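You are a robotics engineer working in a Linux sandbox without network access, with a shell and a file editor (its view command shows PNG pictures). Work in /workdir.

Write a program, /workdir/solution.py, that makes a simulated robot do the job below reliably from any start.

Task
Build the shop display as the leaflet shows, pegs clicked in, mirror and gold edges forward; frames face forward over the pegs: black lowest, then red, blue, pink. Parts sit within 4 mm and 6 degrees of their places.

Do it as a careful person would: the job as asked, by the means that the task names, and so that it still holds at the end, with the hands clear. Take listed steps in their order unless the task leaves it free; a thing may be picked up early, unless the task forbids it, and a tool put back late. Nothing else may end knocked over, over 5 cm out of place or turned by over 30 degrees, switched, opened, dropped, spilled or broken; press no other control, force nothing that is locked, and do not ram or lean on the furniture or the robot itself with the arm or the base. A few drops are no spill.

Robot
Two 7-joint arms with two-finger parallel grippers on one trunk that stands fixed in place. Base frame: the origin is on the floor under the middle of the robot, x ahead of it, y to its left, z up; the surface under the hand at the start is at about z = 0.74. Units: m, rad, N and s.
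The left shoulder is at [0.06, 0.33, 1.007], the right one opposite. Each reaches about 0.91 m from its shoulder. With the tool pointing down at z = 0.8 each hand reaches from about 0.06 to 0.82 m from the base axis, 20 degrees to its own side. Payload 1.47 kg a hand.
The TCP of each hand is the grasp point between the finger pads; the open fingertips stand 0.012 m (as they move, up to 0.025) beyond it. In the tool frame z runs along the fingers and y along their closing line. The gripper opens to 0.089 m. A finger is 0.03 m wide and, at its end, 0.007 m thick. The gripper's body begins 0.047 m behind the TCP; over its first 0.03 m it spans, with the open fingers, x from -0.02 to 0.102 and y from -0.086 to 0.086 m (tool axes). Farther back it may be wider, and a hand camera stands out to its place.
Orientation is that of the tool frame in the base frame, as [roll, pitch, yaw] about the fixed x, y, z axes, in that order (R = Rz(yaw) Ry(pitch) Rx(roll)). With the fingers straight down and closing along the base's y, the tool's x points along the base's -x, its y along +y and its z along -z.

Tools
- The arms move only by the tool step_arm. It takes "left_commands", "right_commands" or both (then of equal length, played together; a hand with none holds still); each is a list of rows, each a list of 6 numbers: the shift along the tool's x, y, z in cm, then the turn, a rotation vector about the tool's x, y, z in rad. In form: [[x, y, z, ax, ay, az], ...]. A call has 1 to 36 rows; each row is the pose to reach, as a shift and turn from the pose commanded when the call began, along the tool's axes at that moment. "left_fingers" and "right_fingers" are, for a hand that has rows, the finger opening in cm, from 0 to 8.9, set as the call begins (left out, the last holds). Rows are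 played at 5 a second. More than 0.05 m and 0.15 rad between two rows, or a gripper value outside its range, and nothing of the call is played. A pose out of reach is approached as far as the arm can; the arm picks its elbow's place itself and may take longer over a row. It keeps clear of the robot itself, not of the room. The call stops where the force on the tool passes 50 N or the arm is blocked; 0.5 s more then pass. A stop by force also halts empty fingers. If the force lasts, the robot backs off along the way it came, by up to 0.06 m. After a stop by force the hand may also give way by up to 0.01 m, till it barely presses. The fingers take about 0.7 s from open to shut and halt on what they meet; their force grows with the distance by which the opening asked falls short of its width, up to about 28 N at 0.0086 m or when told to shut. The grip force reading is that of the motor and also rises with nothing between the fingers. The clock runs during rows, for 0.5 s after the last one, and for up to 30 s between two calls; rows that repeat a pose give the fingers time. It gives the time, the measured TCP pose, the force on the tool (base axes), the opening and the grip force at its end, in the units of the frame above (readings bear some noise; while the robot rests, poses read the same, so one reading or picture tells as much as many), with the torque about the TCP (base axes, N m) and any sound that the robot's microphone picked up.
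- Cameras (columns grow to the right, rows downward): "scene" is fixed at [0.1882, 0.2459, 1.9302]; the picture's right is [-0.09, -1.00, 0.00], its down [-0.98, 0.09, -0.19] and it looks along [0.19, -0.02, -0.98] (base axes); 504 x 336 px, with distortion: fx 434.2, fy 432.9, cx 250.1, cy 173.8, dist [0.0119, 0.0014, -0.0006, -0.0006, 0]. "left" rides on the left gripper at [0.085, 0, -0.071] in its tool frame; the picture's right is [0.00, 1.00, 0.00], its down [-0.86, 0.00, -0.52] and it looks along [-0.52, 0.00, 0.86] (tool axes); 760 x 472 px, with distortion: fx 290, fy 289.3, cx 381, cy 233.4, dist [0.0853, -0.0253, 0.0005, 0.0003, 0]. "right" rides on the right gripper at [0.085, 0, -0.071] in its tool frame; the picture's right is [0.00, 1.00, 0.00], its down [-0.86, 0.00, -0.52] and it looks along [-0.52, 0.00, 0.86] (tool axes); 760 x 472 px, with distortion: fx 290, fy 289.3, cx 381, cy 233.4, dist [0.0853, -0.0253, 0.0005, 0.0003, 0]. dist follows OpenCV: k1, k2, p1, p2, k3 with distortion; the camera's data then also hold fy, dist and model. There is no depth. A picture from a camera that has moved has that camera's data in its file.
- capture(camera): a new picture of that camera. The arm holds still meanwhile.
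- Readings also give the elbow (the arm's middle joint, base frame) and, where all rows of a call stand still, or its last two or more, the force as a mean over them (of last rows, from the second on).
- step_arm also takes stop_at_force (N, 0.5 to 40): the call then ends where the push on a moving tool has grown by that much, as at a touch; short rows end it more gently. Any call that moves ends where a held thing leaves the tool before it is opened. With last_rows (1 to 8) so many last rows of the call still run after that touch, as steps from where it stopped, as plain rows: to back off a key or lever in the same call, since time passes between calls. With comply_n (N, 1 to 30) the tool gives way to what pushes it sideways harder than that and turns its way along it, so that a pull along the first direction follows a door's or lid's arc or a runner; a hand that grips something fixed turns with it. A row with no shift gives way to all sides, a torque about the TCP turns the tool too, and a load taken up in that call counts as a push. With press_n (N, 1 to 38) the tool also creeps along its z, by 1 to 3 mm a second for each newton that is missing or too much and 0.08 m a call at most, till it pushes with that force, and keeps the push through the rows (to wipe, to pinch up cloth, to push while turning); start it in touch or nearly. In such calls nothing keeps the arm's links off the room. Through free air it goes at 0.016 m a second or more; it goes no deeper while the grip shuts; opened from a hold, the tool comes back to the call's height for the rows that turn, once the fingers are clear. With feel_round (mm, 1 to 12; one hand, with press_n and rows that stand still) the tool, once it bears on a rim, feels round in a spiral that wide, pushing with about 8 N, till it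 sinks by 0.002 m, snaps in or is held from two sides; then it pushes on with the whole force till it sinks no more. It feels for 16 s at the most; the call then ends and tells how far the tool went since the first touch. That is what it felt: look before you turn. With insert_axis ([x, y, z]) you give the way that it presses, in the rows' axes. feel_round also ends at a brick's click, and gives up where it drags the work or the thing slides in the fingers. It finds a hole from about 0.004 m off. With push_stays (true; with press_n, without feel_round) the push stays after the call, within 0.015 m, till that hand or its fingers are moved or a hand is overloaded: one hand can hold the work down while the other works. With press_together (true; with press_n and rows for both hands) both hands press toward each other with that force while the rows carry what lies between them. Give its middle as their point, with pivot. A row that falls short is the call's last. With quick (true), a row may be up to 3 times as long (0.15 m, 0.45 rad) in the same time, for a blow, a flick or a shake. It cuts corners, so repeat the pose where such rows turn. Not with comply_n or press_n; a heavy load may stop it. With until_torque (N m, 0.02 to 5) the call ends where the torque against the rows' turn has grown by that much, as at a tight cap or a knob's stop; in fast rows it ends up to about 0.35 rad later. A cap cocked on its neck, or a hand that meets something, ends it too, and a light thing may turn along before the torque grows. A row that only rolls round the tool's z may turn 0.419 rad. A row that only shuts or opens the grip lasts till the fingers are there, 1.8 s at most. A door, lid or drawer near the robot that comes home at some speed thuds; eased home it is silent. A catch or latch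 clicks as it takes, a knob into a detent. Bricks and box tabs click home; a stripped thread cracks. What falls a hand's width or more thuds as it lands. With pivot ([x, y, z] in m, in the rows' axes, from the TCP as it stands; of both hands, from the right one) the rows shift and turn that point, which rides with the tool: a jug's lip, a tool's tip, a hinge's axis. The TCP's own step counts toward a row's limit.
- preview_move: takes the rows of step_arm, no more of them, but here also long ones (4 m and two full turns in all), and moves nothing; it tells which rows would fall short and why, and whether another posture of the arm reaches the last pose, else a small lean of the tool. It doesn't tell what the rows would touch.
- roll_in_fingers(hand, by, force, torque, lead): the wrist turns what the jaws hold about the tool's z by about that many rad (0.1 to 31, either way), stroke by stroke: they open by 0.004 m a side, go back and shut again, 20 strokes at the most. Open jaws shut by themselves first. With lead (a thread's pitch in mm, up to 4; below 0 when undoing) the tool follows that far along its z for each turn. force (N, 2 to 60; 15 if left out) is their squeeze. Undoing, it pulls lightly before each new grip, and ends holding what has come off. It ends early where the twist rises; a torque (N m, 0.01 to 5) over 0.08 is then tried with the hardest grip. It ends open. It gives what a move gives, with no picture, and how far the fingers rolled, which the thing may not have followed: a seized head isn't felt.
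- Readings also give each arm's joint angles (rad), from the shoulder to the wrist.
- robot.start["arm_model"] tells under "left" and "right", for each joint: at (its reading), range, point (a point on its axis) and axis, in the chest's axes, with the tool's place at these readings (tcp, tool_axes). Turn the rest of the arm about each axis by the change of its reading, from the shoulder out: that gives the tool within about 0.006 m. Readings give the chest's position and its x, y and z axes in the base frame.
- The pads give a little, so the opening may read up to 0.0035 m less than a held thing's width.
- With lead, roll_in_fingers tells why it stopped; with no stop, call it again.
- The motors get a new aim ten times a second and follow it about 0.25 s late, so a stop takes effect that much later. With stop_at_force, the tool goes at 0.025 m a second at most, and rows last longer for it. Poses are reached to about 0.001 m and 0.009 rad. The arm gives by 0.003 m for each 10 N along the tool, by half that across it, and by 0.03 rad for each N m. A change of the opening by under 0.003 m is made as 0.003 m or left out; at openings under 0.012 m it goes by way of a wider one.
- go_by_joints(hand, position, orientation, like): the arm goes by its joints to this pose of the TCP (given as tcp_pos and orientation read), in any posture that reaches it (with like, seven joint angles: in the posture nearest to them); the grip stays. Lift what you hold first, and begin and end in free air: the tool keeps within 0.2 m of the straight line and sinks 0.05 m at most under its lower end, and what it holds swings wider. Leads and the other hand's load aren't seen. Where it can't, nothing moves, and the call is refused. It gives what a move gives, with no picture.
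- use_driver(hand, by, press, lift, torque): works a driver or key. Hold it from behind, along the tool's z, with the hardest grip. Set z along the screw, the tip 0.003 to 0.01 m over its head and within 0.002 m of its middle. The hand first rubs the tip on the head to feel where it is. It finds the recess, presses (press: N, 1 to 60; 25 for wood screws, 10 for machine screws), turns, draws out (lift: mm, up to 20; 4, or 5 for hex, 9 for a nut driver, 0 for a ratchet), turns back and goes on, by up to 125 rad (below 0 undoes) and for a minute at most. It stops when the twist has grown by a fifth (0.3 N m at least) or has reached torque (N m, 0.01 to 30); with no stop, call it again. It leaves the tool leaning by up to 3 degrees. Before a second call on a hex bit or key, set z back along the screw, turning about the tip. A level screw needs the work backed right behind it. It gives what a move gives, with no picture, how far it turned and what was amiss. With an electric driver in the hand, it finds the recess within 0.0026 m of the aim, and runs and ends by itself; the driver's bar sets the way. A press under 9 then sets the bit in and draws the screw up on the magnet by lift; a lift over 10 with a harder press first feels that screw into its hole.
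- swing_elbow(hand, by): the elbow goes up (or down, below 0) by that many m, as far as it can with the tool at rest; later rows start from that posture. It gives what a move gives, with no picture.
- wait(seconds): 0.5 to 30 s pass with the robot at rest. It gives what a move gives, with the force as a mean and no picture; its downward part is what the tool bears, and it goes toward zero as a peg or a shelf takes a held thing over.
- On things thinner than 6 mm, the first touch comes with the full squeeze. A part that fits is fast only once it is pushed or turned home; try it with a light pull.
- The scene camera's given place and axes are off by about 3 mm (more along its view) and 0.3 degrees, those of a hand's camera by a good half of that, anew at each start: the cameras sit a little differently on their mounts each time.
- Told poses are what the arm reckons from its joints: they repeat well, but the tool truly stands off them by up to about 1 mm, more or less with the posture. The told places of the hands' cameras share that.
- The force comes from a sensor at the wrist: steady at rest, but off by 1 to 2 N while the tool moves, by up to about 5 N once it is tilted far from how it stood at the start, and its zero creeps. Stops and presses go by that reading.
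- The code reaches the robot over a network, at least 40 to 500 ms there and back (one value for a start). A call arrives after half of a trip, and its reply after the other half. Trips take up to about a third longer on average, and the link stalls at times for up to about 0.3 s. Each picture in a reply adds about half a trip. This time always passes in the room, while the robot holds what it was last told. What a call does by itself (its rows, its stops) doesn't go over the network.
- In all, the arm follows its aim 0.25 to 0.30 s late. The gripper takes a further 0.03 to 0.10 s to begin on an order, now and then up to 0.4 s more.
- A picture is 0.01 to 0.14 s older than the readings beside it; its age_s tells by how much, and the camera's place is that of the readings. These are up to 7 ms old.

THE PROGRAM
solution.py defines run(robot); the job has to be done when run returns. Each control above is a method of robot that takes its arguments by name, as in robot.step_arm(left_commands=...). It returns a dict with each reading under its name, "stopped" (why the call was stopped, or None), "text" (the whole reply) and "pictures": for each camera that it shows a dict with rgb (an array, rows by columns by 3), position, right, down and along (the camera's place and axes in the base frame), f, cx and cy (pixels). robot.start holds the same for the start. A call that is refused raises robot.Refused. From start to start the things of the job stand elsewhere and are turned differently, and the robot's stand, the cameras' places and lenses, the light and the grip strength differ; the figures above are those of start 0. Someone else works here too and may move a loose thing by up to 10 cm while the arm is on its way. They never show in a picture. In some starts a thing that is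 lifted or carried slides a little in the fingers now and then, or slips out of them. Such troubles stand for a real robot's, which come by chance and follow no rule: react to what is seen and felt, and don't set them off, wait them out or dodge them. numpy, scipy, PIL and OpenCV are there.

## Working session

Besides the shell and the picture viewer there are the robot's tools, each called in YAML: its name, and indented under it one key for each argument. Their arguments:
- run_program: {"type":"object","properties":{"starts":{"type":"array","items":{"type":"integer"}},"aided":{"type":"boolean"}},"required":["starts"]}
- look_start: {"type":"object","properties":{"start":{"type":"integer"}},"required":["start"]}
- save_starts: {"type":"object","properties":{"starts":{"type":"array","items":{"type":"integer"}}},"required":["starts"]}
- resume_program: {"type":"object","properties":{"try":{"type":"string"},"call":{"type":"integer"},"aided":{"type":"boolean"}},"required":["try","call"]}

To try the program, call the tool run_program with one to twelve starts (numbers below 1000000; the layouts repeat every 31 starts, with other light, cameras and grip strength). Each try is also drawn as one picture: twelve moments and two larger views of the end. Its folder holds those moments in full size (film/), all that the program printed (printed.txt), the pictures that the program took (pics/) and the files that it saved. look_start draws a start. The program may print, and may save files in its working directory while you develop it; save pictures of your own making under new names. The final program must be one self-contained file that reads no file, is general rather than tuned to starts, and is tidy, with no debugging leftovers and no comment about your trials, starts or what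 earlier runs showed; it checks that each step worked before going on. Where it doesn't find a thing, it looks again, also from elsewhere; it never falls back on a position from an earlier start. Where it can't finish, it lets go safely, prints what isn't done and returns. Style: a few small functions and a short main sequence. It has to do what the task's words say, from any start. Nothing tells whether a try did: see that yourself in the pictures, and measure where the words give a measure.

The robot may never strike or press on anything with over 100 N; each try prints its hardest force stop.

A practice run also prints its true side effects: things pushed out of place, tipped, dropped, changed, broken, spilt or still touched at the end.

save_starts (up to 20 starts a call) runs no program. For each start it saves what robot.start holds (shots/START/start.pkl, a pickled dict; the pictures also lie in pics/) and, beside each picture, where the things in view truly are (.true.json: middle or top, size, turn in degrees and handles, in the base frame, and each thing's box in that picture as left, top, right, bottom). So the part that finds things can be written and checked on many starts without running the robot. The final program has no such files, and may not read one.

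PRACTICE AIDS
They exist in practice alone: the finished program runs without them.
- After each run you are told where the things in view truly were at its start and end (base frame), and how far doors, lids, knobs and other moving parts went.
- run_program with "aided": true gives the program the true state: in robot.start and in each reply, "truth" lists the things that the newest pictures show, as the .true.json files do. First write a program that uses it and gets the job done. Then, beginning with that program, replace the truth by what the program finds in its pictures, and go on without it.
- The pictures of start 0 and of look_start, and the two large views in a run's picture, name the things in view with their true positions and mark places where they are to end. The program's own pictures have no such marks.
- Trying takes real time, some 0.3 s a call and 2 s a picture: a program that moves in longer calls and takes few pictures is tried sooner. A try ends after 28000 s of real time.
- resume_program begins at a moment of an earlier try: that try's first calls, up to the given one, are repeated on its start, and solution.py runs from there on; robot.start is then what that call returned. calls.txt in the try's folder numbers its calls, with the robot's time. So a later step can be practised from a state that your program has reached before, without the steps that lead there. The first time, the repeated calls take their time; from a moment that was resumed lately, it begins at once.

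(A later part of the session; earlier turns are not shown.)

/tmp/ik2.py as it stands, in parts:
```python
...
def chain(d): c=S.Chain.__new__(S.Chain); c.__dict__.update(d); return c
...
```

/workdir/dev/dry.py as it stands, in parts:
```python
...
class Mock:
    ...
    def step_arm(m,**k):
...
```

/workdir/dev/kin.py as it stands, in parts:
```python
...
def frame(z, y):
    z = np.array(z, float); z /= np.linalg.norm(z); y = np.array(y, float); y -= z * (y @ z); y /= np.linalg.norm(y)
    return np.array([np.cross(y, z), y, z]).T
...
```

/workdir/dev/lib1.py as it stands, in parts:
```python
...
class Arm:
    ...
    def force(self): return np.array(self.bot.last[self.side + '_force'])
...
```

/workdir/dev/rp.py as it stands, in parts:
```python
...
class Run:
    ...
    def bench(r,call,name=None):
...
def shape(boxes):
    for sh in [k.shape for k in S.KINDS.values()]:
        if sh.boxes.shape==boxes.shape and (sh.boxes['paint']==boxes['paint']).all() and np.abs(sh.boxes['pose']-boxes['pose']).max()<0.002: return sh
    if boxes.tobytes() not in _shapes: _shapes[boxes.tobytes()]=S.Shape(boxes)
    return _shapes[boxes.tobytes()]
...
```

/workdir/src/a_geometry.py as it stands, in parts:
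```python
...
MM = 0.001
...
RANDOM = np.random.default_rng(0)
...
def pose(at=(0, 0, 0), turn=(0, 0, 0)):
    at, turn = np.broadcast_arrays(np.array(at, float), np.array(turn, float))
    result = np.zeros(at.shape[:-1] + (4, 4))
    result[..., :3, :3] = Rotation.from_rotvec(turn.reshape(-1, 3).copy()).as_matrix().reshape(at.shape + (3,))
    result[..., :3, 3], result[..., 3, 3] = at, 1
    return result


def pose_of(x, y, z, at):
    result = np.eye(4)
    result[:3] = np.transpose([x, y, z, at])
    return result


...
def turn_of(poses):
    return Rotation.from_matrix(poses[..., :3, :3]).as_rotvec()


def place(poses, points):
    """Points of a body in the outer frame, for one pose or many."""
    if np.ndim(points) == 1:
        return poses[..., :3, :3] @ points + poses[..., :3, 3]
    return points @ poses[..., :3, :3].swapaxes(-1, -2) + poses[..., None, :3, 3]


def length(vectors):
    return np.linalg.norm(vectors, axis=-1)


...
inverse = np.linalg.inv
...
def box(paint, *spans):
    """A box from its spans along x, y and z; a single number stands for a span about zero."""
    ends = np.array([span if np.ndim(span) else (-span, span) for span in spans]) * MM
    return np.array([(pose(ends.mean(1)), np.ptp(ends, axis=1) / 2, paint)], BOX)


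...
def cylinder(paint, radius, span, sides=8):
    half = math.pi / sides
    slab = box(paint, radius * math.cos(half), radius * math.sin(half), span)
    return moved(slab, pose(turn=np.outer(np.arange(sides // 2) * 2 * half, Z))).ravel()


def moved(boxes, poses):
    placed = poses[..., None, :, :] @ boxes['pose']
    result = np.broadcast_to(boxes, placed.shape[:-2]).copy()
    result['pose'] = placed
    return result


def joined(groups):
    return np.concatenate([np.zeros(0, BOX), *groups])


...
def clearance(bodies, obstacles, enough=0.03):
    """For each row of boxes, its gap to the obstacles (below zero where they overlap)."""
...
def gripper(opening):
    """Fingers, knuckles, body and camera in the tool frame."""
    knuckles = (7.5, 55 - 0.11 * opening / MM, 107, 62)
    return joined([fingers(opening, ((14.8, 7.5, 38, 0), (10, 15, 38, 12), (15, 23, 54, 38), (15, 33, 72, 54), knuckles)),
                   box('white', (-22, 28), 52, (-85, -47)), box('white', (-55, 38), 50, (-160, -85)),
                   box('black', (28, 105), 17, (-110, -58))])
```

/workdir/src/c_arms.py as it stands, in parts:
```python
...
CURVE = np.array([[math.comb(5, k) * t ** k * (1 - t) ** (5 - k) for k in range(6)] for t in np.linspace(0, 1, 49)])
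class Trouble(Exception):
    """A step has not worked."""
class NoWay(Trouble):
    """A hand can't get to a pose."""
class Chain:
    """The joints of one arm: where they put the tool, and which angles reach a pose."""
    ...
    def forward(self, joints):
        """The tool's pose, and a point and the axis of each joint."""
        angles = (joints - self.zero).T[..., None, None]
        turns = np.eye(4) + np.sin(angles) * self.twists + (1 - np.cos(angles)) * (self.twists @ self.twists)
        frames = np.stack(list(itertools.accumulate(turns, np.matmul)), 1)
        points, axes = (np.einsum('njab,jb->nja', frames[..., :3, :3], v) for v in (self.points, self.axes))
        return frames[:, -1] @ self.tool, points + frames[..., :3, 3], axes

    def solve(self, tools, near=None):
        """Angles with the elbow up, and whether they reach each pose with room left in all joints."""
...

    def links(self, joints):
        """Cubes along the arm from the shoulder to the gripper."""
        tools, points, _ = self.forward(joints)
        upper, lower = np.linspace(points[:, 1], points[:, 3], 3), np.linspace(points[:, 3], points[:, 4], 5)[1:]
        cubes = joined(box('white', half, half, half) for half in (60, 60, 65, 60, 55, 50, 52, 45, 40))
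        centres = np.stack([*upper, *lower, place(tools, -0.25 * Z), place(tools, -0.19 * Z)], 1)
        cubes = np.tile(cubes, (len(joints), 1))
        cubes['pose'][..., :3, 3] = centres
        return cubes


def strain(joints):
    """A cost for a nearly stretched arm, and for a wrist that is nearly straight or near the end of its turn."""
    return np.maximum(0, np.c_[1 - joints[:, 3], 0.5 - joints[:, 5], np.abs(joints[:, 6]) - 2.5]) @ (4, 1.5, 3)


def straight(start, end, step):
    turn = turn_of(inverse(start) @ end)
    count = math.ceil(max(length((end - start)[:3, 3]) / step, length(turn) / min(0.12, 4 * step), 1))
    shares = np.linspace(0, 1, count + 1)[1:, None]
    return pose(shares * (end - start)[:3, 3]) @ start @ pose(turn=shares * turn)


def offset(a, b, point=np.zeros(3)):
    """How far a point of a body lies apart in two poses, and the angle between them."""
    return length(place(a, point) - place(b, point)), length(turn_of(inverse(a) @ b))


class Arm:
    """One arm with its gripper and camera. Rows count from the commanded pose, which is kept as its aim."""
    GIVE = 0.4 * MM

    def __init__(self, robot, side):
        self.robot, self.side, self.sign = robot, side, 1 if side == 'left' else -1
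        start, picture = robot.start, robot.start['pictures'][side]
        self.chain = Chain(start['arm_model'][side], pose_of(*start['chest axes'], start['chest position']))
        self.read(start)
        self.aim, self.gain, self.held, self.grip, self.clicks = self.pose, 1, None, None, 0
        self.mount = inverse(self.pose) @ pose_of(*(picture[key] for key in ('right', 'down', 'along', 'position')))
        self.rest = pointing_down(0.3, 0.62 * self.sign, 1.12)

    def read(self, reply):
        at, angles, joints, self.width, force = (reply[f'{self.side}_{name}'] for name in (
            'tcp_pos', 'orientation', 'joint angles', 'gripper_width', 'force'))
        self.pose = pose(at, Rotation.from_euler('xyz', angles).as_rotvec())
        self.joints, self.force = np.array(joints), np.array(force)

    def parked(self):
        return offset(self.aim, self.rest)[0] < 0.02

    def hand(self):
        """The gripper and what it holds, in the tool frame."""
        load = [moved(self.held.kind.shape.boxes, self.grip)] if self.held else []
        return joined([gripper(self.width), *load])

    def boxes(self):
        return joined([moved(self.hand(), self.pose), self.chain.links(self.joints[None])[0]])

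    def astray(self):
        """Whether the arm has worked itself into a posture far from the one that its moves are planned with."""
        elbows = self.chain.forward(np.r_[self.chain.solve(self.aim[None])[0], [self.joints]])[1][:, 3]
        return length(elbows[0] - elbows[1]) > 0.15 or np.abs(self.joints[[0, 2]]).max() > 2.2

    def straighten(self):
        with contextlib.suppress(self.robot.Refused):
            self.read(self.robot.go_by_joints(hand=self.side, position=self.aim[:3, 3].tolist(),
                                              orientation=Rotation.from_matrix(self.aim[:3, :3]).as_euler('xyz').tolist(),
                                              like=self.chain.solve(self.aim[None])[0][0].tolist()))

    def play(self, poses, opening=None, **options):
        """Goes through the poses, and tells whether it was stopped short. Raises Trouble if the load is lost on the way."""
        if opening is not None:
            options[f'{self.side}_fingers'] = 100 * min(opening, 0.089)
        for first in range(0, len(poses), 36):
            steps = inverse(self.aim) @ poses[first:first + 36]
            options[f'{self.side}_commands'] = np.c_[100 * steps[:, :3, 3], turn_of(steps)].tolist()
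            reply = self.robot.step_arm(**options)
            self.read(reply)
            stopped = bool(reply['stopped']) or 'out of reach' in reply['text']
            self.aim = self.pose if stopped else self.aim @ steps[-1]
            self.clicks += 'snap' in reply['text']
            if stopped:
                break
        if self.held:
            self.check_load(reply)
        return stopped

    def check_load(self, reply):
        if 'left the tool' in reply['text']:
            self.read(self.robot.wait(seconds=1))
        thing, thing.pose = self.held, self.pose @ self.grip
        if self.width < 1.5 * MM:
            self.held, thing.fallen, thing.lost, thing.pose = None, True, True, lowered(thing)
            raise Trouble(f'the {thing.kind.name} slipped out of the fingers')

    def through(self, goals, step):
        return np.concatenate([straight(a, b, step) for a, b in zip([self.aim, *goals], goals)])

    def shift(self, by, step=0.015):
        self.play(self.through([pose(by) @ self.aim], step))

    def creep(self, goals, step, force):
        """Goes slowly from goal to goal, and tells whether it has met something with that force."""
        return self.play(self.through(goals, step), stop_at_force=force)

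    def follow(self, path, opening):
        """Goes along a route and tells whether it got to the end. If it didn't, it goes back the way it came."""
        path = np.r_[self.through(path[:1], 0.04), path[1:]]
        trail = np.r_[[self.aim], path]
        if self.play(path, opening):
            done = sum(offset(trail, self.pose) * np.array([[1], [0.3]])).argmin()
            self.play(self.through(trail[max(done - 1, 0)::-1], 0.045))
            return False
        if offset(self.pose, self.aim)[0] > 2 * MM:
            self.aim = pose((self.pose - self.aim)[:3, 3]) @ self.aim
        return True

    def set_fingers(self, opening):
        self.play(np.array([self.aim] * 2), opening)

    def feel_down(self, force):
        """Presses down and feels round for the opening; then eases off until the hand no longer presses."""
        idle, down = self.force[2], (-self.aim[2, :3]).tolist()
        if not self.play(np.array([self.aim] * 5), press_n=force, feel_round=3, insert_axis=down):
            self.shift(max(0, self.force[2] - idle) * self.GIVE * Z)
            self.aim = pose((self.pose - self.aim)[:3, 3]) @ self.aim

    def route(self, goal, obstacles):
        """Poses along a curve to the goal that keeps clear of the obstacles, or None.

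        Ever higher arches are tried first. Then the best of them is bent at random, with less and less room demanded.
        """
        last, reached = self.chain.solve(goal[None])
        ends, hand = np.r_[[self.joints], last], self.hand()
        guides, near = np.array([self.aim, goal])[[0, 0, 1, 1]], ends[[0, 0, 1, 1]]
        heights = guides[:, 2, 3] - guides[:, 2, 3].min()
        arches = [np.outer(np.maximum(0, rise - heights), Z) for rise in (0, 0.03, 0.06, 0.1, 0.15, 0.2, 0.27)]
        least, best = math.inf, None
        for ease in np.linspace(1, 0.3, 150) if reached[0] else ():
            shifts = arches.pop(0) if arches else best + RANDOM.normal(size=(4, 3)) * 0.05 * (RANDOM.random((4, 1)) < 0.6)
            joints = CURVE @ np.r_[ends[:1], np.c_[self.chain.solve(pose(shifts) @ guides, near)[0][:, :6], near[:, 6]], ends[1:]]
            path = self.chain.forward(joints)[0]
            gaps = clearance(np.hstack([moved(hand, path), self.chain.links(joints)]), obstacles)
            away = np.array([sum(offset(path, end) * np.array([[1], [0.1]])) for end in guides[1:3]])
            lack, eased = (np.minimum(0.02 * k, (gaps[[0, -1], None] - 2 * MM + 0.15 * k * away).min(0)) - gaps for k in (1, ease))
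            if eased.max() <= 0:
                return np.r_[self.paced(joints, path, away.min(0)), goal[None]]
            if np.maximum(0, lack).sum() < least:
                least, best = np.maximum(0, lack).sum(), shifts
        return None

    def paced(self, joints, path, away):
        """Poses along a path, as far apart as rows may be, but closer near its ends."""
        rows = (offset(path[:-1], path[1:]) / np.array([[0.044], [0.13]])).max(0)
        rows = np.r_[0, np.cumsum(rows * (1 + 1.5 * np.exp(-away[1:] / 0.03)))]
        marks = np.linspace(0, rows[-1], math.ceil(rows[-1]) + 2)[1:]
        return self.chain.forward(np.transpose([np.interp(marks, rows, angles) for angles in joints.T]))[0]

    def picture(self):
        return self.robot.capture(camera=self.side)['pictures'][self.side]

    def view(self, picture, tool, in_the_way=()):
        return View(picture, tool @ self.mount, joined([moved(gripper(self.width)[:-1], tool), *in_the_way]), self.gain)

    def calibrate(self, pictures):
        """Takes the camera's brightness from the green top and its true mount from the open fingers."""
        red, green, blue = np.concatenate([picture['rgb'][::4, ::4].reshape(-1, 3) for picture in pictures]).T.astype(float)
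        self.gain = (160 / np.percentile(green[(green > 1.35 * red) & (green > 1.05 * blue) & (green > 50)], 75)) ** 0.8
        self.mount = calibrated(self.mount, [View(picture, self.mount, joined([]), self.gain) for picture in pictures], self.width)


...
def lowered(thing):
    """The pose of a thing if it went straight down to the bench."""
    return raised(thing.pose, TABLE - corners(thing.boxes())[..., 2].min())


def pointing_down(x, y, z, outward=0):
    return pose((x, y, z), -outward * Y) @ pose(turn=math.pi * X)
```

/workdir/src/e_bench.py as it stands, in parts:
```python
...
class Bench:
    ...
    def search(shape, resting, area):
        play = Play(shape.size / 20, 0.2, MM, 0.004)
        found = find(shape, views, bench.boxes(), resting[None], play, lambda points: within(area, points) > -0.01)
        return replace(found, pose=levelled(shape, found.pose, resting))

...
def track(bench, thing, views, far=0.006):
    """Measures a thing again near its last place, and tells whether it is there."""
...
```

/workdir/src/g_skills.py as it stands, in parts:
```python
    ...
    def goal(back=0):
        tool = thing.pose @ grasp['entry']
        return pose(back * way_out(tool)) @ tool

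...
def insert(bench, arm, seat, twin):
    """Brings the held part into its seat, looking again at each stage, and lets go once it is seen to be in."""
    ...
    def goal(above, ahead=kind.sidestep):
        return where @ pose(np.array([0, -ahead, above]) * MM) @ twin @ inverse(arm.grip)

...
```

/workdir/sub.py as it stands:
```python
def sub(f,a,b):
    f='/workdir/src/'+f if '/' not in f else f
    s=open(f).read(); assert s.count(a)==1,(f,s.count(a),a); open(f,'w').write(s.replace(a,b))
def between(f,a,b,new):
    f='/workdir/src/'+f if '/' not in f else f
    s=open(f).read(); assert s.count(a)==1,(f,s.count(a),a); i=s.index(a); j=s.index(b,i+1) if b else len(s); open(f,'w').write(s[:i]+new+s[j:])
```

View /workdir/runs/020_start5/film.png

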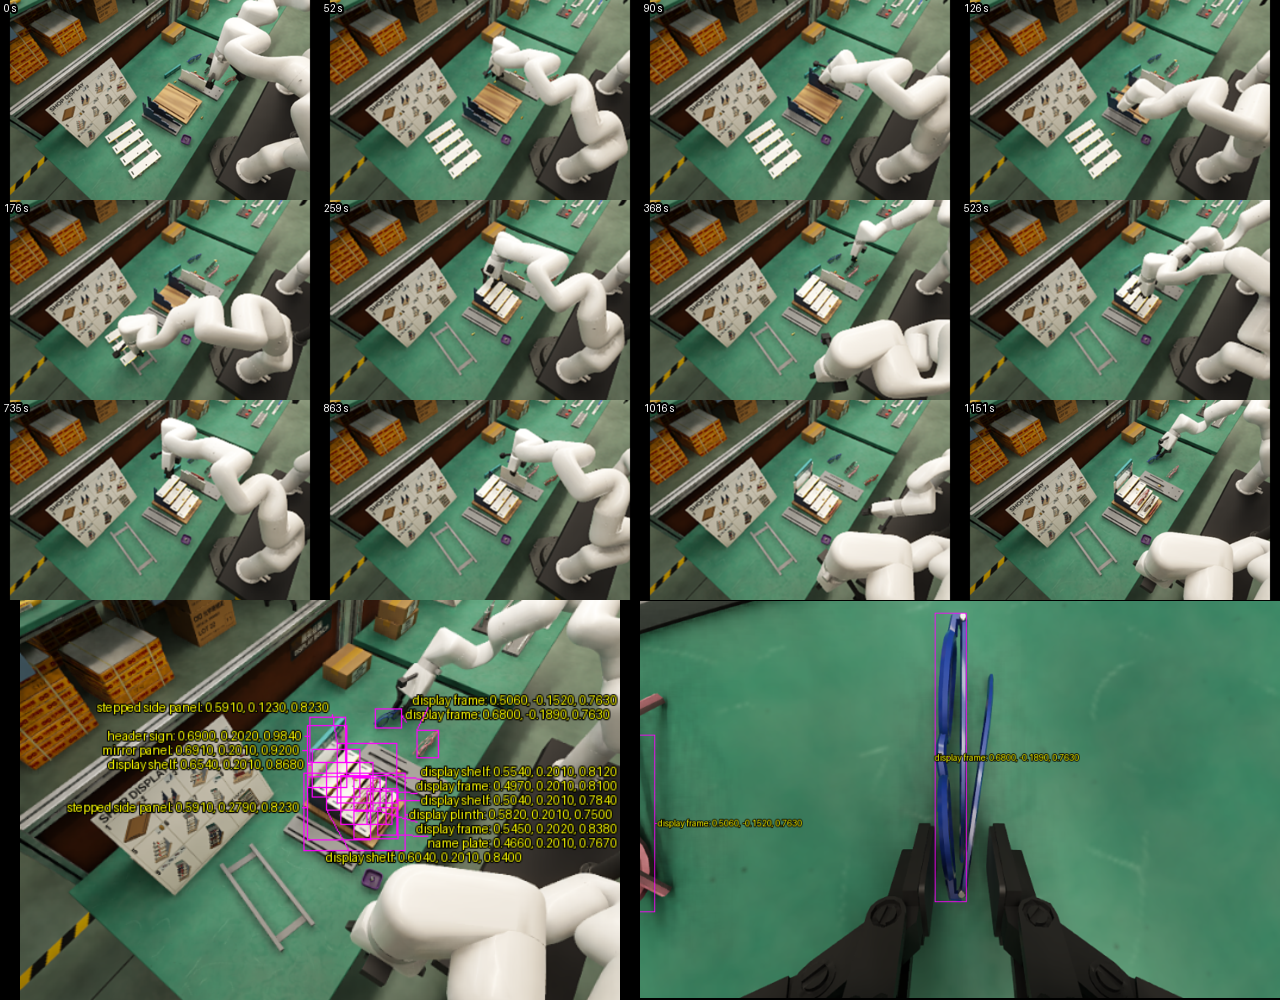

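```bash
cd /workdir && cat dev/dry.py dev/both.sh dev/off.py dev/dv.py 2>/dev/null | head -150; cat dv.py 2>/dev/null | head -40; grep -h "out of reach" runs/0[12]*/log.txt | grep -o "(row [0-9]*: [^;]*" | sed 's/(row [0-9]*: //' | sort | uniq -c
```

```text
# dry run: exact kinematics, perception that confirms what is believed
import sys; sys.path.insert(0,'/workdir'); sys.path.insert(0,'/workdir/dev')
L=list(map(int,sys.argv[1:])); sys.argv=['x']; from off import *; import traceback
from scipy.spatial.transform import Rotation
class Mock:
    Refused=KeyError
    def __init__(m,B): m.B=B; m.t=0; m.pics=0; m.next_width=None; m.state={a.side:[a.aim.copy(),a.joints.copy(),0.089] for a in B.arms}
    def reply(m,text=''):
        r=dict(stopped=None,text=text)
        for s,(T,q,w) in m.state.items(): r.update({s+'_tcp_pos':T[:3,3],s+'_orientation':Rotation.from_matrix(T[:3,:3]).as_euler('xyz'),s+'_joint angles':q,s+'_gripper_width':w,s+'_force':np.zeros(3)})
        return r
    def step_arm(m,**k):
        for a in m.B.arms:
            rows=k.get(a.side+'_commands')
            if rows is None: continue
            st=m.state[a.side]; rows=np.array(rows); P=st[0]@S.pose(rows[:,:3]/100,rows[:,3:]); assert len(rows)<=36
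            d,an=S.offset(np.r_[st[0][None],P[:-1]],P); assert d.max()<0.0501 and an.max()<0.1501,(d.max(),an.max())
            q,ok=a.chain.solve(P[-1:]); 
            if not ok[0]: print('  unreachable?',P[-1,:3,3])
            st[0],st[1]=P[-1],q[0]; m.t+=len(rows)*0.2+0.8
            f=k.get(a.side+'_fingers')
            if f is not None: st[2]=f/100 if f>0 else m.next_width if m.next_width else st[2] if a.held else 0
        return m.reply('heard: snap' if k.get('stop_at_force',0)>17 else '')
LOG=[]
def note(name):
    f=getattr(S,name)
    def g(*a):
        t=[x for x in a if isinstance(x,(S.Thing,S.Seat))]; LOG.append(dict(set_aside='ASIDE:',unblock='UNBLOCK:',draw_display='DRAW',put_down='put',hand_over='H',insert='',seek='SEEK:')[name]+(t[0].kind.name[:3] if t else ''))
        if name=='draw_display': B=a[0]; LOG[-1]+=str(((B.site-B.plinth.pose)[:2,3]*1000).round())+f'{np.degrees(S.turn_of(B.site@S.inverse(B.plinth.pose))[2]):.0f}'
        return f(*a)
    setattr(S,name,g)
for n in 'set_aside unblock draw_display put_down hand_over insert'.split(): note(n)
co=S.close_on
def close_on(arm,thing,grasp):
    arm.robot.next_width=grasp['width']
    try: co(arm,thing,grasp)
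    finally: arm.robot.next_width=None
S.close_on=close_on
def look(B,arm): arm.robot.pics+=1; return types.SimpleNamespace(camera=arm.pose@arm.mount)
S.Bench.look=look; S.overview=lambda B:[]; S.survey=lambda B,v:None
S.refit=lambda shape,views,others,starts,play,roam:S.Fit(starts[0],90,100); S.fit=lambda shape,views,others,start,play,**k:S.Fit(start,90,100)
def seek(B,t):
    sp=S.free_spots(B,t,t.kind.resting[0],B.boxes(t),50); t.pose=sp[np.argmin(sp[:,0,3]+abs(sp[:,1,3]))]; t.lost=False; LOG.append('SEEK:'+t.kind.name[:3])
S.seek=seek; S.print=lambda *a:LOG.append('['+' '.join(map(str,a))+']')
Bench=S.Bench
for s in L:
    S.Bench=Bench; B=scene(s); m=Mock(B); LOG.clear(); t0=time.time()
    for a in B.arms: a.robot=m
    class F:
        park=Bench.park
        def __new__(c,r): return B
    S.Bench=F
    try: S.run(m)
    except Exception: traceback.print_exc()
    print(f'{s:2d}',' '.join(LOG),f'robot {m.t:.0f}s pics {m.pics} cpu {time.time()-t0:.0f}s',flush=True)
#!/bin/bash
# both.sh script starts...
s=$1; shift; a=(); b=(); k=0
for x in "$@"; do if ((k++%2)); then b+=($x); else a+=($x); fi; done
export OMP_NUM_THREADS=1
python $s ${a[@]} > /tmp/s0.txt 2>&1 & python $s ${b[@]} > /tmp/s1.txt 2>&1; wait; cat /tmp/s0.txt /tmp/s1.txt
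# offline planner test with perfect perception
import sys; sys.path.insert(0,'/workdir')
from dv import *; from truth import things; import time,pickle
S=load('h'); np.set_printoptions(precision=2,suppress=True,linewidth=170)
def scene(s):
    class R: start=pickle.load(open(f'/workdir/shots/{s}/start.pkl','rb'))
    B=S.Bench(R); B.outline,L=pickle.load(open(f'/workdir/view/sv{s}.pkl','rb'))
    B.outline=cv2.convexHull(np.r_[B.outline,B.outline-[0.75,0]*(B.outline[:,:1]>B.outline[:,0].max()-0.05)].astype('f4'))[:,0]
    kinds={**S.KINDS,**{k.name:k for g in S.STOCK for k,_ in g}}
    B.things=[S.Thing(kinds[n],p,l) for n,p,l in L]; B.seats[0].thing=B.things[0]
    TT=[true_pose(S,t) for t in things(s)]
    for t in B.things:
        if t.lost:
            key=[k for k in('header','frame','peg') if k in t.kind.name]
            for kk,_,T in TT:
                if [kk]==key and min(np.linalg.norm(o.centre()-S.place(T,t.kind.shape.centre)) for o in B.things if not o.lost and key[0] in o.kind.name or o is B.things[0])>0.016:
                    t.pose=S.settled(B,t,T); t.lost=False; break
    for a in B.arms: a.aim=a.pose=a.rest; a.joints=a.chain.solve(a.rest[None])[0][0]
    return B
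def desc(t,p):
    g=p.first.grasp; z=(t.pose@g['entry'])[2,2]
    return f"{p.first.arm.side[0]}{'~' if abs(g['entry']-g['tool']).max()>1e-6 else ''}{np.degrees(np.arccos(np.clip(-z,-1,1))):.0f}"+('A' if p.spot is not None else 'H' if p.second else '')+f":{p.cost:.0f}"
if __name__=='__main__':
  for s in map(int,sys.argv[1:]):
    B=scene(s); line=f'{s:2d}'; t0=time.time()
    for seat in B.seats[1:]:
        C=sorted([t for t in B.loose() if t.kind is seat.kind],key=lambda t:(t.lost,t.pose[0,3])); out=''
        st=S.Seating(B,seat,B.boxes(*C)); t=C[0]
        for k in range(3):
            for t in C:
                p=S.Plan() if t.lost else S.best_plan(B,t,st)
                if p.first: break
            else:
                t=C[0]; free=np.isfinite(S.pick_costs(B,t,S.box('grey',1,1,1))).any()
                out+='?' if t.lost else 'SEAT!' if np.isinf(st.costs).all() else 'PLAN!' if np.isfinite(S.pick_costs(B,t,B.boxes(t))).any() else 'BLOCK!' if free else 'FAR!'; break
            out+=desc(t,p)+'>'*(p.spot is not None)
            if p.spot is None: break
            t.pose=p.spot; C=[t]
        seat.thing=t; t.lost=False; B.note(B.plinth,B.plinth.pose); line+=f' {seat.kind.name[:2].upper()} {out}'
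    print(line,f'{time.time()-t0:.0f}s',flush=True)
# dev helpers: load the source parts as one module, truth poses, overlays
import glob, numpy as np, cv2, math, types, sys
def load(upto='z'):
    m = types.ModuleType('sol'); sys.modules['sol'] = m
    for f in sorted(glob.glob('/workdir/src/*.py')):
        if f.split('/')[-1][0] <= upto: exec(compile(open(f).read(), f, 'exec'), m.__dict__)
    return m
def true_pose(S, t):
    n = t['name']; yaw = math.radians(t['yaw']); c = np.array(t['centre'], float)
    for key, shape, off in (('plinth', S.PLINTH, 0), ('side', S.PANEL, -math.pi / 2), ('shelf', S.SHELF, 0), ('mirror', S.MIRROR, 0), ('header', S.HEADER, 0), ('plate', S.PLATE, 0)):
        if key in n:
            T = S.pose(turn=[0, 0, yaw + off]); T[:3, 3] = c - T[:3, :3] @ shape.centre
            T[2, 3] = t['foot_top_z'][0]
            return key, shape, T
    if 'frame' in n: return 'frame', S.FRAMES['blue'], S.pose([c[0], c[1], t['foot_top_z'][0]], [0, 0, yaw])
    if 'peg' in n:
        T = S.pose(turn=[0, 0, yaw]) @ S.pose(turn=[0, math.radians(t['tilt']), 0]); T[:3, 3] = c + [0, 0, 0.0005] - T[:3, :3] @ S.PEG.centre
        return 'peg', S.PEG, T
def green_level(pics):
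    c = np.concatenate([p['rgb'][::4, ::4].reshape(-1, 3) for p in pics]).astype(float)
    m = (c[:, 1] > 1.35 * c[:, 0]) & (c[:, 1] > 1.05 * c[:, 2]) & (c[:, 1] > 60)
    return np.percentile(c[m, 1], 75)
def cam_pose(S, p): return S.pose_of(p['right'], p['down'], p['along'], p['position'])
def overlay(S, v, items, others=None, sc=2, reach=3):
    im = cv2.resize(v.rgb[:, :, ::-1].copy(), None, fx=sc, fy=sc, interpolation=cv2.INTER_CUBIC)
    pt = lambda u: tuple(np.round(((u + 0.5) * sc - 0.5) * 16).astype(int))
    for shape, T in items:
        o = S.Outline(v, shape, T, S.joined([]) if others is None else others)
        if len(o.at) < 1: continue
        seen, clear = o.measure(T, reach); px = v.project(S.place(T, o.at))[0]
        for a, b, c in zip(px, seen, clear):
            cv2.circle(im, pt(a), 16, (0, 255, 255) if c > 0.3 else (0, 0, 255), -1, cv2.LINE_AA, 4)
            if c > 0.3: cv2.line(im, pt(a), pt(b), (255, 0, 255), 1, cv2.LINE_AA, 4)
    return im[::-1, ::-1].copy()
def survey_views(S, s, which=slice(2, None)):
    import pickle; from data import survey
    st = pickle.load(open(f'/workdir/shots/{s}/start.pkl', 'rb')); P = survey(s); cal = {}
    for c in ('left', 'right'):
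        T = S.pose(st[c + '_tcp_pos'], S.Rotation.from_euler('xyz', st[c + '_orientation']).as_rotvec())
        m = S.inverse(T) @ cam_pose(S, st['pictures'][c]); pics = [p for k, p in P[2:] if k == c]; g = (160 / green_level(pics)) ** 0.8
     13 joint 1 at its end (1 is at the shoulder)
      1 joint 7 at its e']
     13 joint 7 at its end']
      1 the arm would meet the other arm
      2 the arm would meet the robot's body
```

```bash
cd /workdir && cp -r src src_020 && python - <<'E'
from sub import *
f='src/c_arms.py'
between(f,'    def links(self, joints):','def strain(joints):','''    def track(self, joints, tools):
        """The angles that the robot gets to along a path, as it turns its joints by the least amounts."""
        trail = []
        for tool in tools:
            for _ in range(3):
                (now,), (points,), (axes,) = self.forward(joints[None])
                slopes = np.c_[np.cross(axes, now[:3, 3] - points), axes]
                error = np.r_[(tool - now)[:3, 3], turn_of(tool @ inverse(now))]
                joints = joints + slopes @ np.linalg.solve(slopes.T @ slopes + 1e-5 * np.eye(6), error)
            trail.append(joints)
        return np.array(trail)

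    def links(self, joints, first=1):
        """Cubes along the arm from the elbow to the gripper, or from the upper arm on."""
        tools, points, _ = self.forward(joints)
        forearm = np.linspace(points[:, 3], points[:, 4], 5)
        centres = np.stack([points[:, [1, 3]].mean(1), *forearm, place(tools, -0.25 * Z), place(tools, -0.19 * Z)], 1)
        cubes = np.tile(joined(box('white', half, half, half) for half in (60, 65, 60, 55, 50, 52, 45, 40)), (len(joints), 1))
        cubes['pose'][..., :3, 3] = centres
        return cubes[:, first:]


''')
between(f,'class Arm:','    def picture(self):','''class Arm:
    """One arm with its gripper and camera. Rows count from the commanded pose, which is kept as its aim."""
    GIVE = np.array([0.2, 0.2, 0.45]) * MM  # For each newton along the tool's axes.

    def __init__(self, robot, side):
        self.robot, self.side, self.sign = robot, side, 1 if side == 'left' else -1
        start, picture = robot.start, robot.start['pictures'][side]
        self.chain = Chain(start['arm_model'][side], pose_of(*start['chest axes'], start['chest position']))
        self.read(start)
        self.aim, self.idle, self.gain, self.held, self.grip, self.clicks = self.pose, self.load, 1, None, None, 0
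        self.mount = inverse(self.pose) @ pose_of(*(picture[key] for key in ('right', 'down', 'along', 'position')))

    def read(self, reply):
        at, angles, joints, self.width, force, moment = (reply[f'{self.side}_{name}'] for name in (
            'tcp_pos', 'orientation', 'joint angles', 'gripper_width', 'force', 'moment'))
        self.pose = pose(at, Rotation.from_euler('xyz', angles).as_rotvec())
        self.joints, self.load = np.array(joints), np.array([force, moment])

    def rest(self):
        """Where the hand waits: out of the way or, with a load, high over the bench. Its wrist turns no more than need be."""
        tool = pointing_down(0.45, 0.36 * self.sign, 1.2) if self.held else pointing_down(0.3, 0.62 * self.sign, 1.12)
        return self.chain.forward(np.c_[self.chain.solve(tool[None])[0][:, :6], np.clip(self.joints[6], -2.4, 2.4)])[0][0]

    def parked(self):
        return offset(self.aim, self.rest())[0] < 0.02

    def hand(self):
        """The gripper and what it holds, in the tool frame."""
        load = [moved(self.held.kind.shape.boxes, self.grip)] if self.held else []
        return joined([gripper(self.width), *load])

    def bodies(self, joints):
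        return np.hstack([moved(self.hand(), self.chain.forward(joints)[0]), self.chain.links(joints)])

    def boxes(self):
        return joined([moved(self.hand(), self.pose), self.chain.links(self.joints[None], 0)[0]])

    def astray(self):
        """How far the arm has worked itself from the posture that its moves are planned with; too far from 1 on."""
        elbows = self.chain.forward(np.r_[self.chain.solve(self.aim[None])[0], [self.joints]])[1][:, 3]
        return max(length(elbows[0] - elbows[1]) / 0.13, np.abs(self.joints[[0, 2]]).max() - 1.2)

    def straighten(self, obstacles):
        """Goes back to the planned posture with the hand where it is, if there is room for that."""
        (joints,), (reached,) = self.chain.solve(self.aim[None])
        if reached and clearance(self.bodies(np.linspace(self.joints, joints, 12)), obstacles, 0.05).min() > 0.04:
            angles = Rotation.from_matrix(self.aim[:3, :3]).as_euler('xyz').tolist()
            with contextlib.suppress(self.robot.Refused):
                self.heed(self.robot.go_by_joints(hand=self.side, position=self.aim[:3, 3].tolist(), orientation=angles, like=joints.tolist()))
                self.settle()

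    def play(self, poses, opening=None, **options):
        """Goes through the poses, and tells whether it was stopped short."""
        if opening is not None:
            options[f'{self.side}_fingers'] = 100 * np.clip(opening, 0, 0.089)
        for rows in np.array_split(poses, math.ceil(len(poses) / 36)):
            steps = inverse(self.aim) @ rows
            options[f'{self.side}_commands'] = np.c_[100 * steps[:, :3, 3], turn_of(steps)].tolist()
            try:
                reply = self.robot.step_arm(**options)
            except self.robot.Refused as refusal:
                raise NoWay(f'the {self.side} arm refused: {refusal}') from None
            self.read(reply)
            stopped, nearest = reply['stopped'] or 'out of reach' in reply['text'], rows[offset(rows, self.pose)[0].argmin()]
            on_line = pose((self.pose - nearest)[:3, 3]) @ nearest
            self.aim = on_line if "row's line" in reply['text'] else self.pose if stopped else rows[-1]
            self.heed(reply)
            if stopped:
                return True
        return False

    def heed(self, reply):
        """Counts clicks and keeps up with the held thing. Raises Trouble if that has slipped out."""
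        self.clicks += 'snap' in reply['text']
        self.read(self.robot.wait(seconds=1) if 'left the tool' in reply['text'] else reply)
        if self.held:
            thing, thing.pose = self.held, self.pose @ self.grip
            if self.width < 1.5 * MM:
                self.held, thing.fallen, thing.lost, thing.pose = None, True, True, lowered(thing)
                raise Trouble(f'the {thing.kind.name} slipped out of the fingers')

    def settle(self):
        """In free air: takes the load as idle, and the measured pose as the aim where the two have come apart."""
        apart, angle = offset(self.pose, self.aim)
        self.idle = self.load
        self.aim = self.pose if angle > 0.012 else pose((self.pose - self.aim)[:3, 3] * (apart > 2 * MM)) @ self.aim

    def through(self, goals, step):
        return np.concatenate([straight(a, b, step) for a, b in zip([self.aim, *goals], goals)])

    def shift(self, by, step=0.015):
        self.play(self.through([pose(by) @ self.aim], step))

    def creep(self, goals, step, force):
        """Goes slowly from goal to goal, counting from the measured pose, and tells whether it has met that force."""
        return self.play(self.through(goals @ inverse(self.pose) @ self.aim, step), stop_at_force=force)

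    def follow(self, path, opening):
        """Goes along a route and tells whether it got to the end. If it didn't, it goes back a little the way it came."""
        path = np.r_[self.through(path[:1], 0.04), path[1:]]
        trail, stopped = np.r_[[self.aim], path], self.play(path, opening)
        if stopped:
            done = sum(offset(trail, self.pose) * np.array([[1], [0.3]])).argmin()
            self.play(self.through(trail[max(done - 1, 0)::-1][:4], 0.045))
        self.settle()
        return not stopped

    def set_fingers(self, opening):
        self.play(np.array([self.aim] * 2), opening)

    def bear(self, force, rounds=4):
        """Presses down with a force, and with none sideways, until that is reached or something clicks."""
        clicks, axes = self.clicks, self.aim[:3, :3]
        for _ in range(rounds):
            excess = (self.load - self.idle)[0] - force * Z
            if length(excess) > 1.5 + 0.05 * force and self.clicks == clicks:
                self.shift(axes @ (self.GIVE * (excess @ axes)), 0.003)

    def feel_round(self, force):
        """Presses down and feels round for the opening; then eases off."""
        if not self.play(np.array([self.aim] * 5), press_n=force, feel_round=3, insert_axis=(-self.aim[2, :3]).tolist()):
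            self.bear(0)
            self.aim = self.pose

    def route(self, goal, obstacles):
        """Poses along a curve to the goal that keeps clear of the obstacles and within the joints' ranges, or None.

        Ever higher arches are tried first. Then the best of them is bent at random, with less and less room demanded.
        """
        last, reached = self.chain.solve(goal[None])
        ends, ends_at = np.r_[[self.joints], last], np.array([self.aim, goal])
        guides, near, room = ends_at[[0, 0, 1, 1]], ends[[0, 0, 1, 1]], clearance(self.bodies(ends), obstacles)[:, None] - 2 * MM

        def lack(joints, ease):
            path = self.chain.forward(joints)[0]
            away = np.array([sum(offset(path, end) * np.array([[1], [0.1]])) for end in ends_at])
            wanted = np.minimum(0.02 * ease, (room + 0.15 * ease * away).min(0))
            return np.maximum(0, wanted - clearance(self.bodies(joints), obstacles)).sum(), away.min(0)

        heights = guides[:, 2, 3] - guides[:, 2, 3].min()
        arches = [np.outer(np.maximum(0, rise - heights), Z) for rise in (0, 0.03, 0.06, 0.1, 0.15, 0.2, 0.27)]
        least, best, checks = math.inf, None, 0
        for ease in np.linspace(1, 0.3, 150) if reached[0] else ():
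            shifts = arches.pop(0) if arches else best + RANDOM.normal(size=(4, 3)) * 0.05 * (RANDOM.random((4, 1)) < 0.6)
            joints = CURVE @ np.r_[ends[:1], np.c_[self.chain.solve(pose(shifts) @ guides, near)[0][:, :6], near[:, 6]], ends[1:]]
            short, away = lack(joints, ease)
            if not short and checks < 25:
                path, checks = np.r_[self.paced(joints, away), goal[None]], checks + 1
                real = self.chain.track(self.joints, path)
                short = lack(real, 0.6 * ease)[0] + self.chain.overrun(real)
                if not short:
                    return path
            if short / ease < least:
                least, best = short / ease, shifts
        return None

    def paced(self, joints, away):
        """Poses along a path, as far apart as rows may be, but closer near its ends."""
        path = self.chain.forward(joints)[0]
        rows = (offset(path[:-1], path[1:]) / np.array([[0.044], [0.13]])).max(0)
        rows = np.r_[0, np.cumsum(rows * (1 + 1.5 * np.exp(-away[1:] / 0.03)))]
        marks = np.linspace(0, rows[-1], math.ceil(rows[-1]) + 2)[1:]
        return self.chain.forward(np.transpose([np.interp(marks, rows, angles) for angles in joints.T]))[0]

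''')
sub(f,'''    def links(self, joints, first=1):''','''    def overrun(self, trail):
        """How much nearer to the ends of their ranges the joints come than is safe, or than they were at first."""
        beyond = np.maximum(self.low - trail, trail - self.high) - 0.05
        return np.maximum(0, beyond - np.maximum(0, beyond[0] + 0.02)).max()

    def links(self, joints, first=1):''')
E
python - <<'E'
import pickle
s=pickle.load(open('/workdir/shots/0/start.pkl','rb')); print(s['arm_model']['left']['range']); print([k for k in s])
E
grep -n "\.rest\|\.force\|feel_down\|GIVE\|straighten\|astray\|links" /workdir/src/[d-h]*.py /workdir/dev/*.py
```

```text
[[-3.05433, 3.05433], [-2.02458, 2.05949], [-3.05433, 3.05433], [-0.05236, 3.15905], [-3.05433, 3.05433], [-1.65806, 3.10669], [-3.05433, 3.05433]]
['stopped', 'text', 'clock', 'left_tcp_pos', 'left_orientation', 'left_force', 'left_moment', 'left_gripper_width', 'left_gripper_force', 'left_joint angles', 'left_elbow', 'right_tcp_pos', 'right_orientation', 'right_force', 'right_moment', 'right_gripper_width', 'right_gripper_force', 'right_joint angles', 'right_elbow', 'chest position', 'chest axes', 'pictures', 'arm_model']
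/workdir/src/d_parts.py:103:        self.resting = pose(np.outer(TABLE - place(turns, self.shape.corners)[..., 2].min(1), Z)) @ turns
/workdir/src/e_bench.py:88:            joints = np.c_[arm.chain.solve(arm.rest[None])[0][:, :6], np.clip(arm.joints[6], -2.4, 2.4)]
/workdir/src/e_bench.py:90:        if arm.astray() and not arm.held:
/workdir/src/e_bench.py:91:            arm.straighten()
/workdir/src/e_bench.py:95:            if not each.held and (each is not arm or arm.astray()):
/workdir/src/e_bench.py:124:    shape, rests, slack = thing.kind.shape, thing.kind.resting, 1 if thing.fallen else 3
/workdir/src/e_bench.py:155:        found = search(thing.kind.shape, thing.kind.resting[0], bench.outline)
/workdir/src/e_bench.py:210:        reached &= clearance(np.hstack([moved(arm.hand(), tools), arm.chain.links(joints)]), obstacles) > 0.025
/workdir/src/e_bench.py:235:    poses = pose(turn=RANDOM.normal(size=(count, 3)) * 0.5 * askew) @ RANDOM.choice(np.r_[kind.resting, [np.eye(4)]], count)
/workdir/src/f_plans.py:45:        reached &= reached_above & (clearance(arm.chain.links(joints), joined([TOP, obstacles]), MM) > 0)
/workdir/src/f_plans.py:85:    links = []
/workdir/src/f_plans.py:90:            bodies = np.hstack([moved(hold.grasp['taking'], pose(-back * tools[:, :3, 2]) @ places), hold.arm.chain.links(joints)])
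/workdir/src/f_plans.py:92:        links.append(bodies[:, -9:])
/workdir/src/f_plans.py:93:    return next((places[k] for k, in cheapest(costs, 30) if clearance(links[0][[k]], links[1][k])[0] > 0.02), None)
/workdir/src/f_plans.py:121:    spots = free_spots(bench, thing, thing.kind.resting[0], joined([now, later]), 160)
/workdir/src/g_skills.py:161:            arm.feel_down(kind.push)
/workdir/src/h_run.py:10:        for spots in (thing.origin[None], *(free_spots(bench, thing, rest, around, 200) for rest in (thing.kind.resting[0], lowered(thing)))):
/workdir/dev/dry.py:43:    sp=S.free_spots(B,t,t.kind.resting[0],B.boxes(t),50); t.pose=sp[np.argmin(sp[:,0,3]+abs(sp[:,1,3]))]; t.lost=False; LOG.append('SEEK:'+t.kind.name[:3])
/workdir/dev/exp17.py:17:    B.move(L, L.rest); post(L, 'rest')
/workdir/dev/exp17.py:19:        q = L.chain.solve(L.rest[None])[0][0]
/workdir/dev/exp17.py:20:        r = robot.go_by_joints(hand='left', position=L.rest[:3, 3].tolist(), orientation=Rotation.from_matrix(L.rest[:3, :3]).as_euler('xyz').tolist(), like=q.tolist())
/workdir/dev/exp17.py:21:        L.read(r); post(L, 'reset'); print(odd(r), offset(L.pose, L.rest))
/workdir/dev/lg.py:13:    if out and (s.startswith('=') or m[4].startswith('refit') and re.search(r'\btrack',out[-1]) and 'moved' not in out[-1] or m[4].startswith('step') and re.match(r'\S+ +(move|close_on|let_go|feel_down)',out[-1])): out[-1]+=' '+s
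/workdir/dev/off.py:18:    for a in B.arms: a.aim=a.pose=a.rest; a.joints=a.chain.solve(a.rest[None])[0][0]
/workdir/dev/t3.py:23:        print(d, (c - L.p) @ RL[:, 2], L.force, notes(r))
/workdir/dev/t5.py:14:    log(tag, A.side, f"t={r['clock']:.1f}", 'err', np.round((A.p - p) * 1000, 1), 'F', A.force, 'M', r[A.side + '_moment'], 'w', A.width, 'q', np.round(A.q, 2), r['stopped'], notes(r))
/workdir/dev/t5.py:17:    r = A.grip(w, n); log('grip', A.side, w, A.width, r[A.side + '_gripper_force'], A.force, notes(r))
/workdir/dev/t5.py:89:    mv(L, m - RL[:, 2] * (tipz(0.013) + 0.002), RL, 'take', step=0.008); look(L, 'peg'); look(A, 'peg'); grip(L, 0); log(A.force); grip(A, 0.03)
/workdir/dev/t5.py:93:    r = L.step([[0.0] * 6] * 10, press_n=30, feel_round=4); log('feel', L.p - h, L.force, notes(r)); look(L, 'peg')
/workdir/dev/t5.py:100:        r = A.step([[0.0] * 6] * 5, press_n=12, feel_round=4); log('feel', A.p - p, A.force, notes(r))
/workdir/dev/t6.py:15:    log(tag, A.side, f"t={r['clock']:.1f}", 'err', np.round((A.p - p) * 1000, 1), 'rot', np.round(Rot.from_matrix(A.R @ (A.aR if R is None else R).T).as_rotvec() * 1000), 'F', A.force, 'w', A.width, [n[:90] for n in notes(r)])
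/workdir/dev/t6.py:18:    r = A.grip(w, n); log('grip', A.side, w, A.width, r[A.side + '_gripper_force'], A.force, notes(r))
/workdir/dev/t6.py:50:    t = A.bot.last['clock']; r = A.step([[0.0] * 6] * 5, **kw); log('feel', kw, round(r['clock'] - t, 1), np.round((A.p - p) * 1000, 1), A.force, [n[:110] for n in notes(r)])
/workdir/dev/t6.py:64:            r = A.step(A.rows(A.ap - n * dist, R, 0.004), press_n=f); log('drag', f, A.p - p, A.force, notes(r))
/workdir/dev/t7.py:15:    log(tag, A.side, f"t={r['clock']:.1f}", 'err', np.round((A.p - p) * 1000, 1), 'rot', np.round(Rot.from_matrix(A.R @ (A.aR if R is None else R).T).as_rotvec() * 1000), 'F', A.force, 'w', A.width, [n[:90] for n in notes(r)])
/workdir/dev/t7.py:18:    r = A.grip(w, n); log('grip', A.side, w, A.width, r[A.side + '_gripper_force'], A.force, notes(r))
/workdir/dev/t8.py:16:            if clearance(np.hstack([moved(A.hand(), g[None]), A.chain.links(q)]), world)[0] < 0.02: continue
/workdir/dev/trace.py:54:_wrap('straighten', Arm); _wrap('move', Bench); _wrap('feel_down', Arm)
```

```bash
cd /workdir && grep -h -B1 "would meet" runs/020_start0/log.txt | cut -c1-60,200-400 | head; cat > /tmp/b.py <<'E'
import sys; sys.path.insert(0,'/workdir/dev'); from rp import *
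r=Run('020_0'); B=r.bench(176)
for l in open(r.dir+'/log.txt'):
    if 'would meet' in l:
        q=np.array(re.search(r'q\((.*)\)',l)[1].split(),float) if ' q(' in l else None
        a=B.arms[' r n=' in l]; a.width=0.02
        if q is None: print('noq',l[:60]); continue
        bod=a.bodies(q[None])[0]
        for name,bx in [('sq90',S.joined(S.box('white',(-30,150),(y-90,y+90),(0,1100)) for y in(-330,330))),('cyl100',S.joined(S.moved(S.cylinder('white',100,(0,1100)),S.pose((0.06,y,0))) for y in(-.33,.33)))]:
            print(l[:14],name,(S.clearance(bod[:,None],bx,0.2)*1000).round())
E
OMP_NUM_THREADS=1 python /tmp/b.py
```

```text
   356 #176    move right (342 228 841) yaw 32.0 tilt 126.0
   360 #177     step r n=19  -> (345.0 225.1 837.7) F(0.3 0. and 0.052 rad) q(1.61 0.88 -0.34 1.36 -0.65 1.25 1.42)
--
   601 #282    move right (300 -620 1120) yaw 108.9 tilt 180
   604 #283     step r n=36  -> (121.4 162.5 924.3) F(0.7 0.m and 0.017 rad) q(1.49 0.31 0.42 2.09 -1.25 1.45 -2.44)
--
   704 #328     move left (310 153 892) yaw -106.8 tilt 108.
   711 #329      step l n=36  -> (144.1 305.9 1060.9) F(-0.206 m and 0.122 rad) q(1.14 -1.45 0.52 2.75 -0.35 2.02 -0.11)
   360 #177    sq90 [172. 173. 176. 177. 160. 162. 147. 149. 127. 129. 116.  39. 134. 103. 175. 103.  30. -40. -30.  18.]
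   360 #177    cyl100 [168. 171. 172. 174. 157. 159. 144. 147. 125. 126. 113.  37. 131. 100. 173. 100.  28. -28. -32.  16.]
   604 #283    sq90 [ 58.  63.  63.  70.  60.  69.  61.  71.  65.  79.  55.  29. 112. 106.  63. 127. 180. 111.  71.  67.]
   604 #283    cyl100 [ 63.  67.  67.  71.  61.  66.  60.  66.  65.  74.  52.  26. 106. 106.  63. 124. 178. 108.  77.  65.]
   711 #329    sq90 [-14. -32. -12. -34. -24. -52. -16. -55.  -9. -54. -52. -24. -17.  93.  18.   2.  42.  75.  79.  44.]
   711 #329    cyl100 [-17. -34. -14. -27. -25. -41. -16. -48.  -9. -48. -49. -24.  -4.  91.  35.   2.  42.  75.  79.  44.]
```

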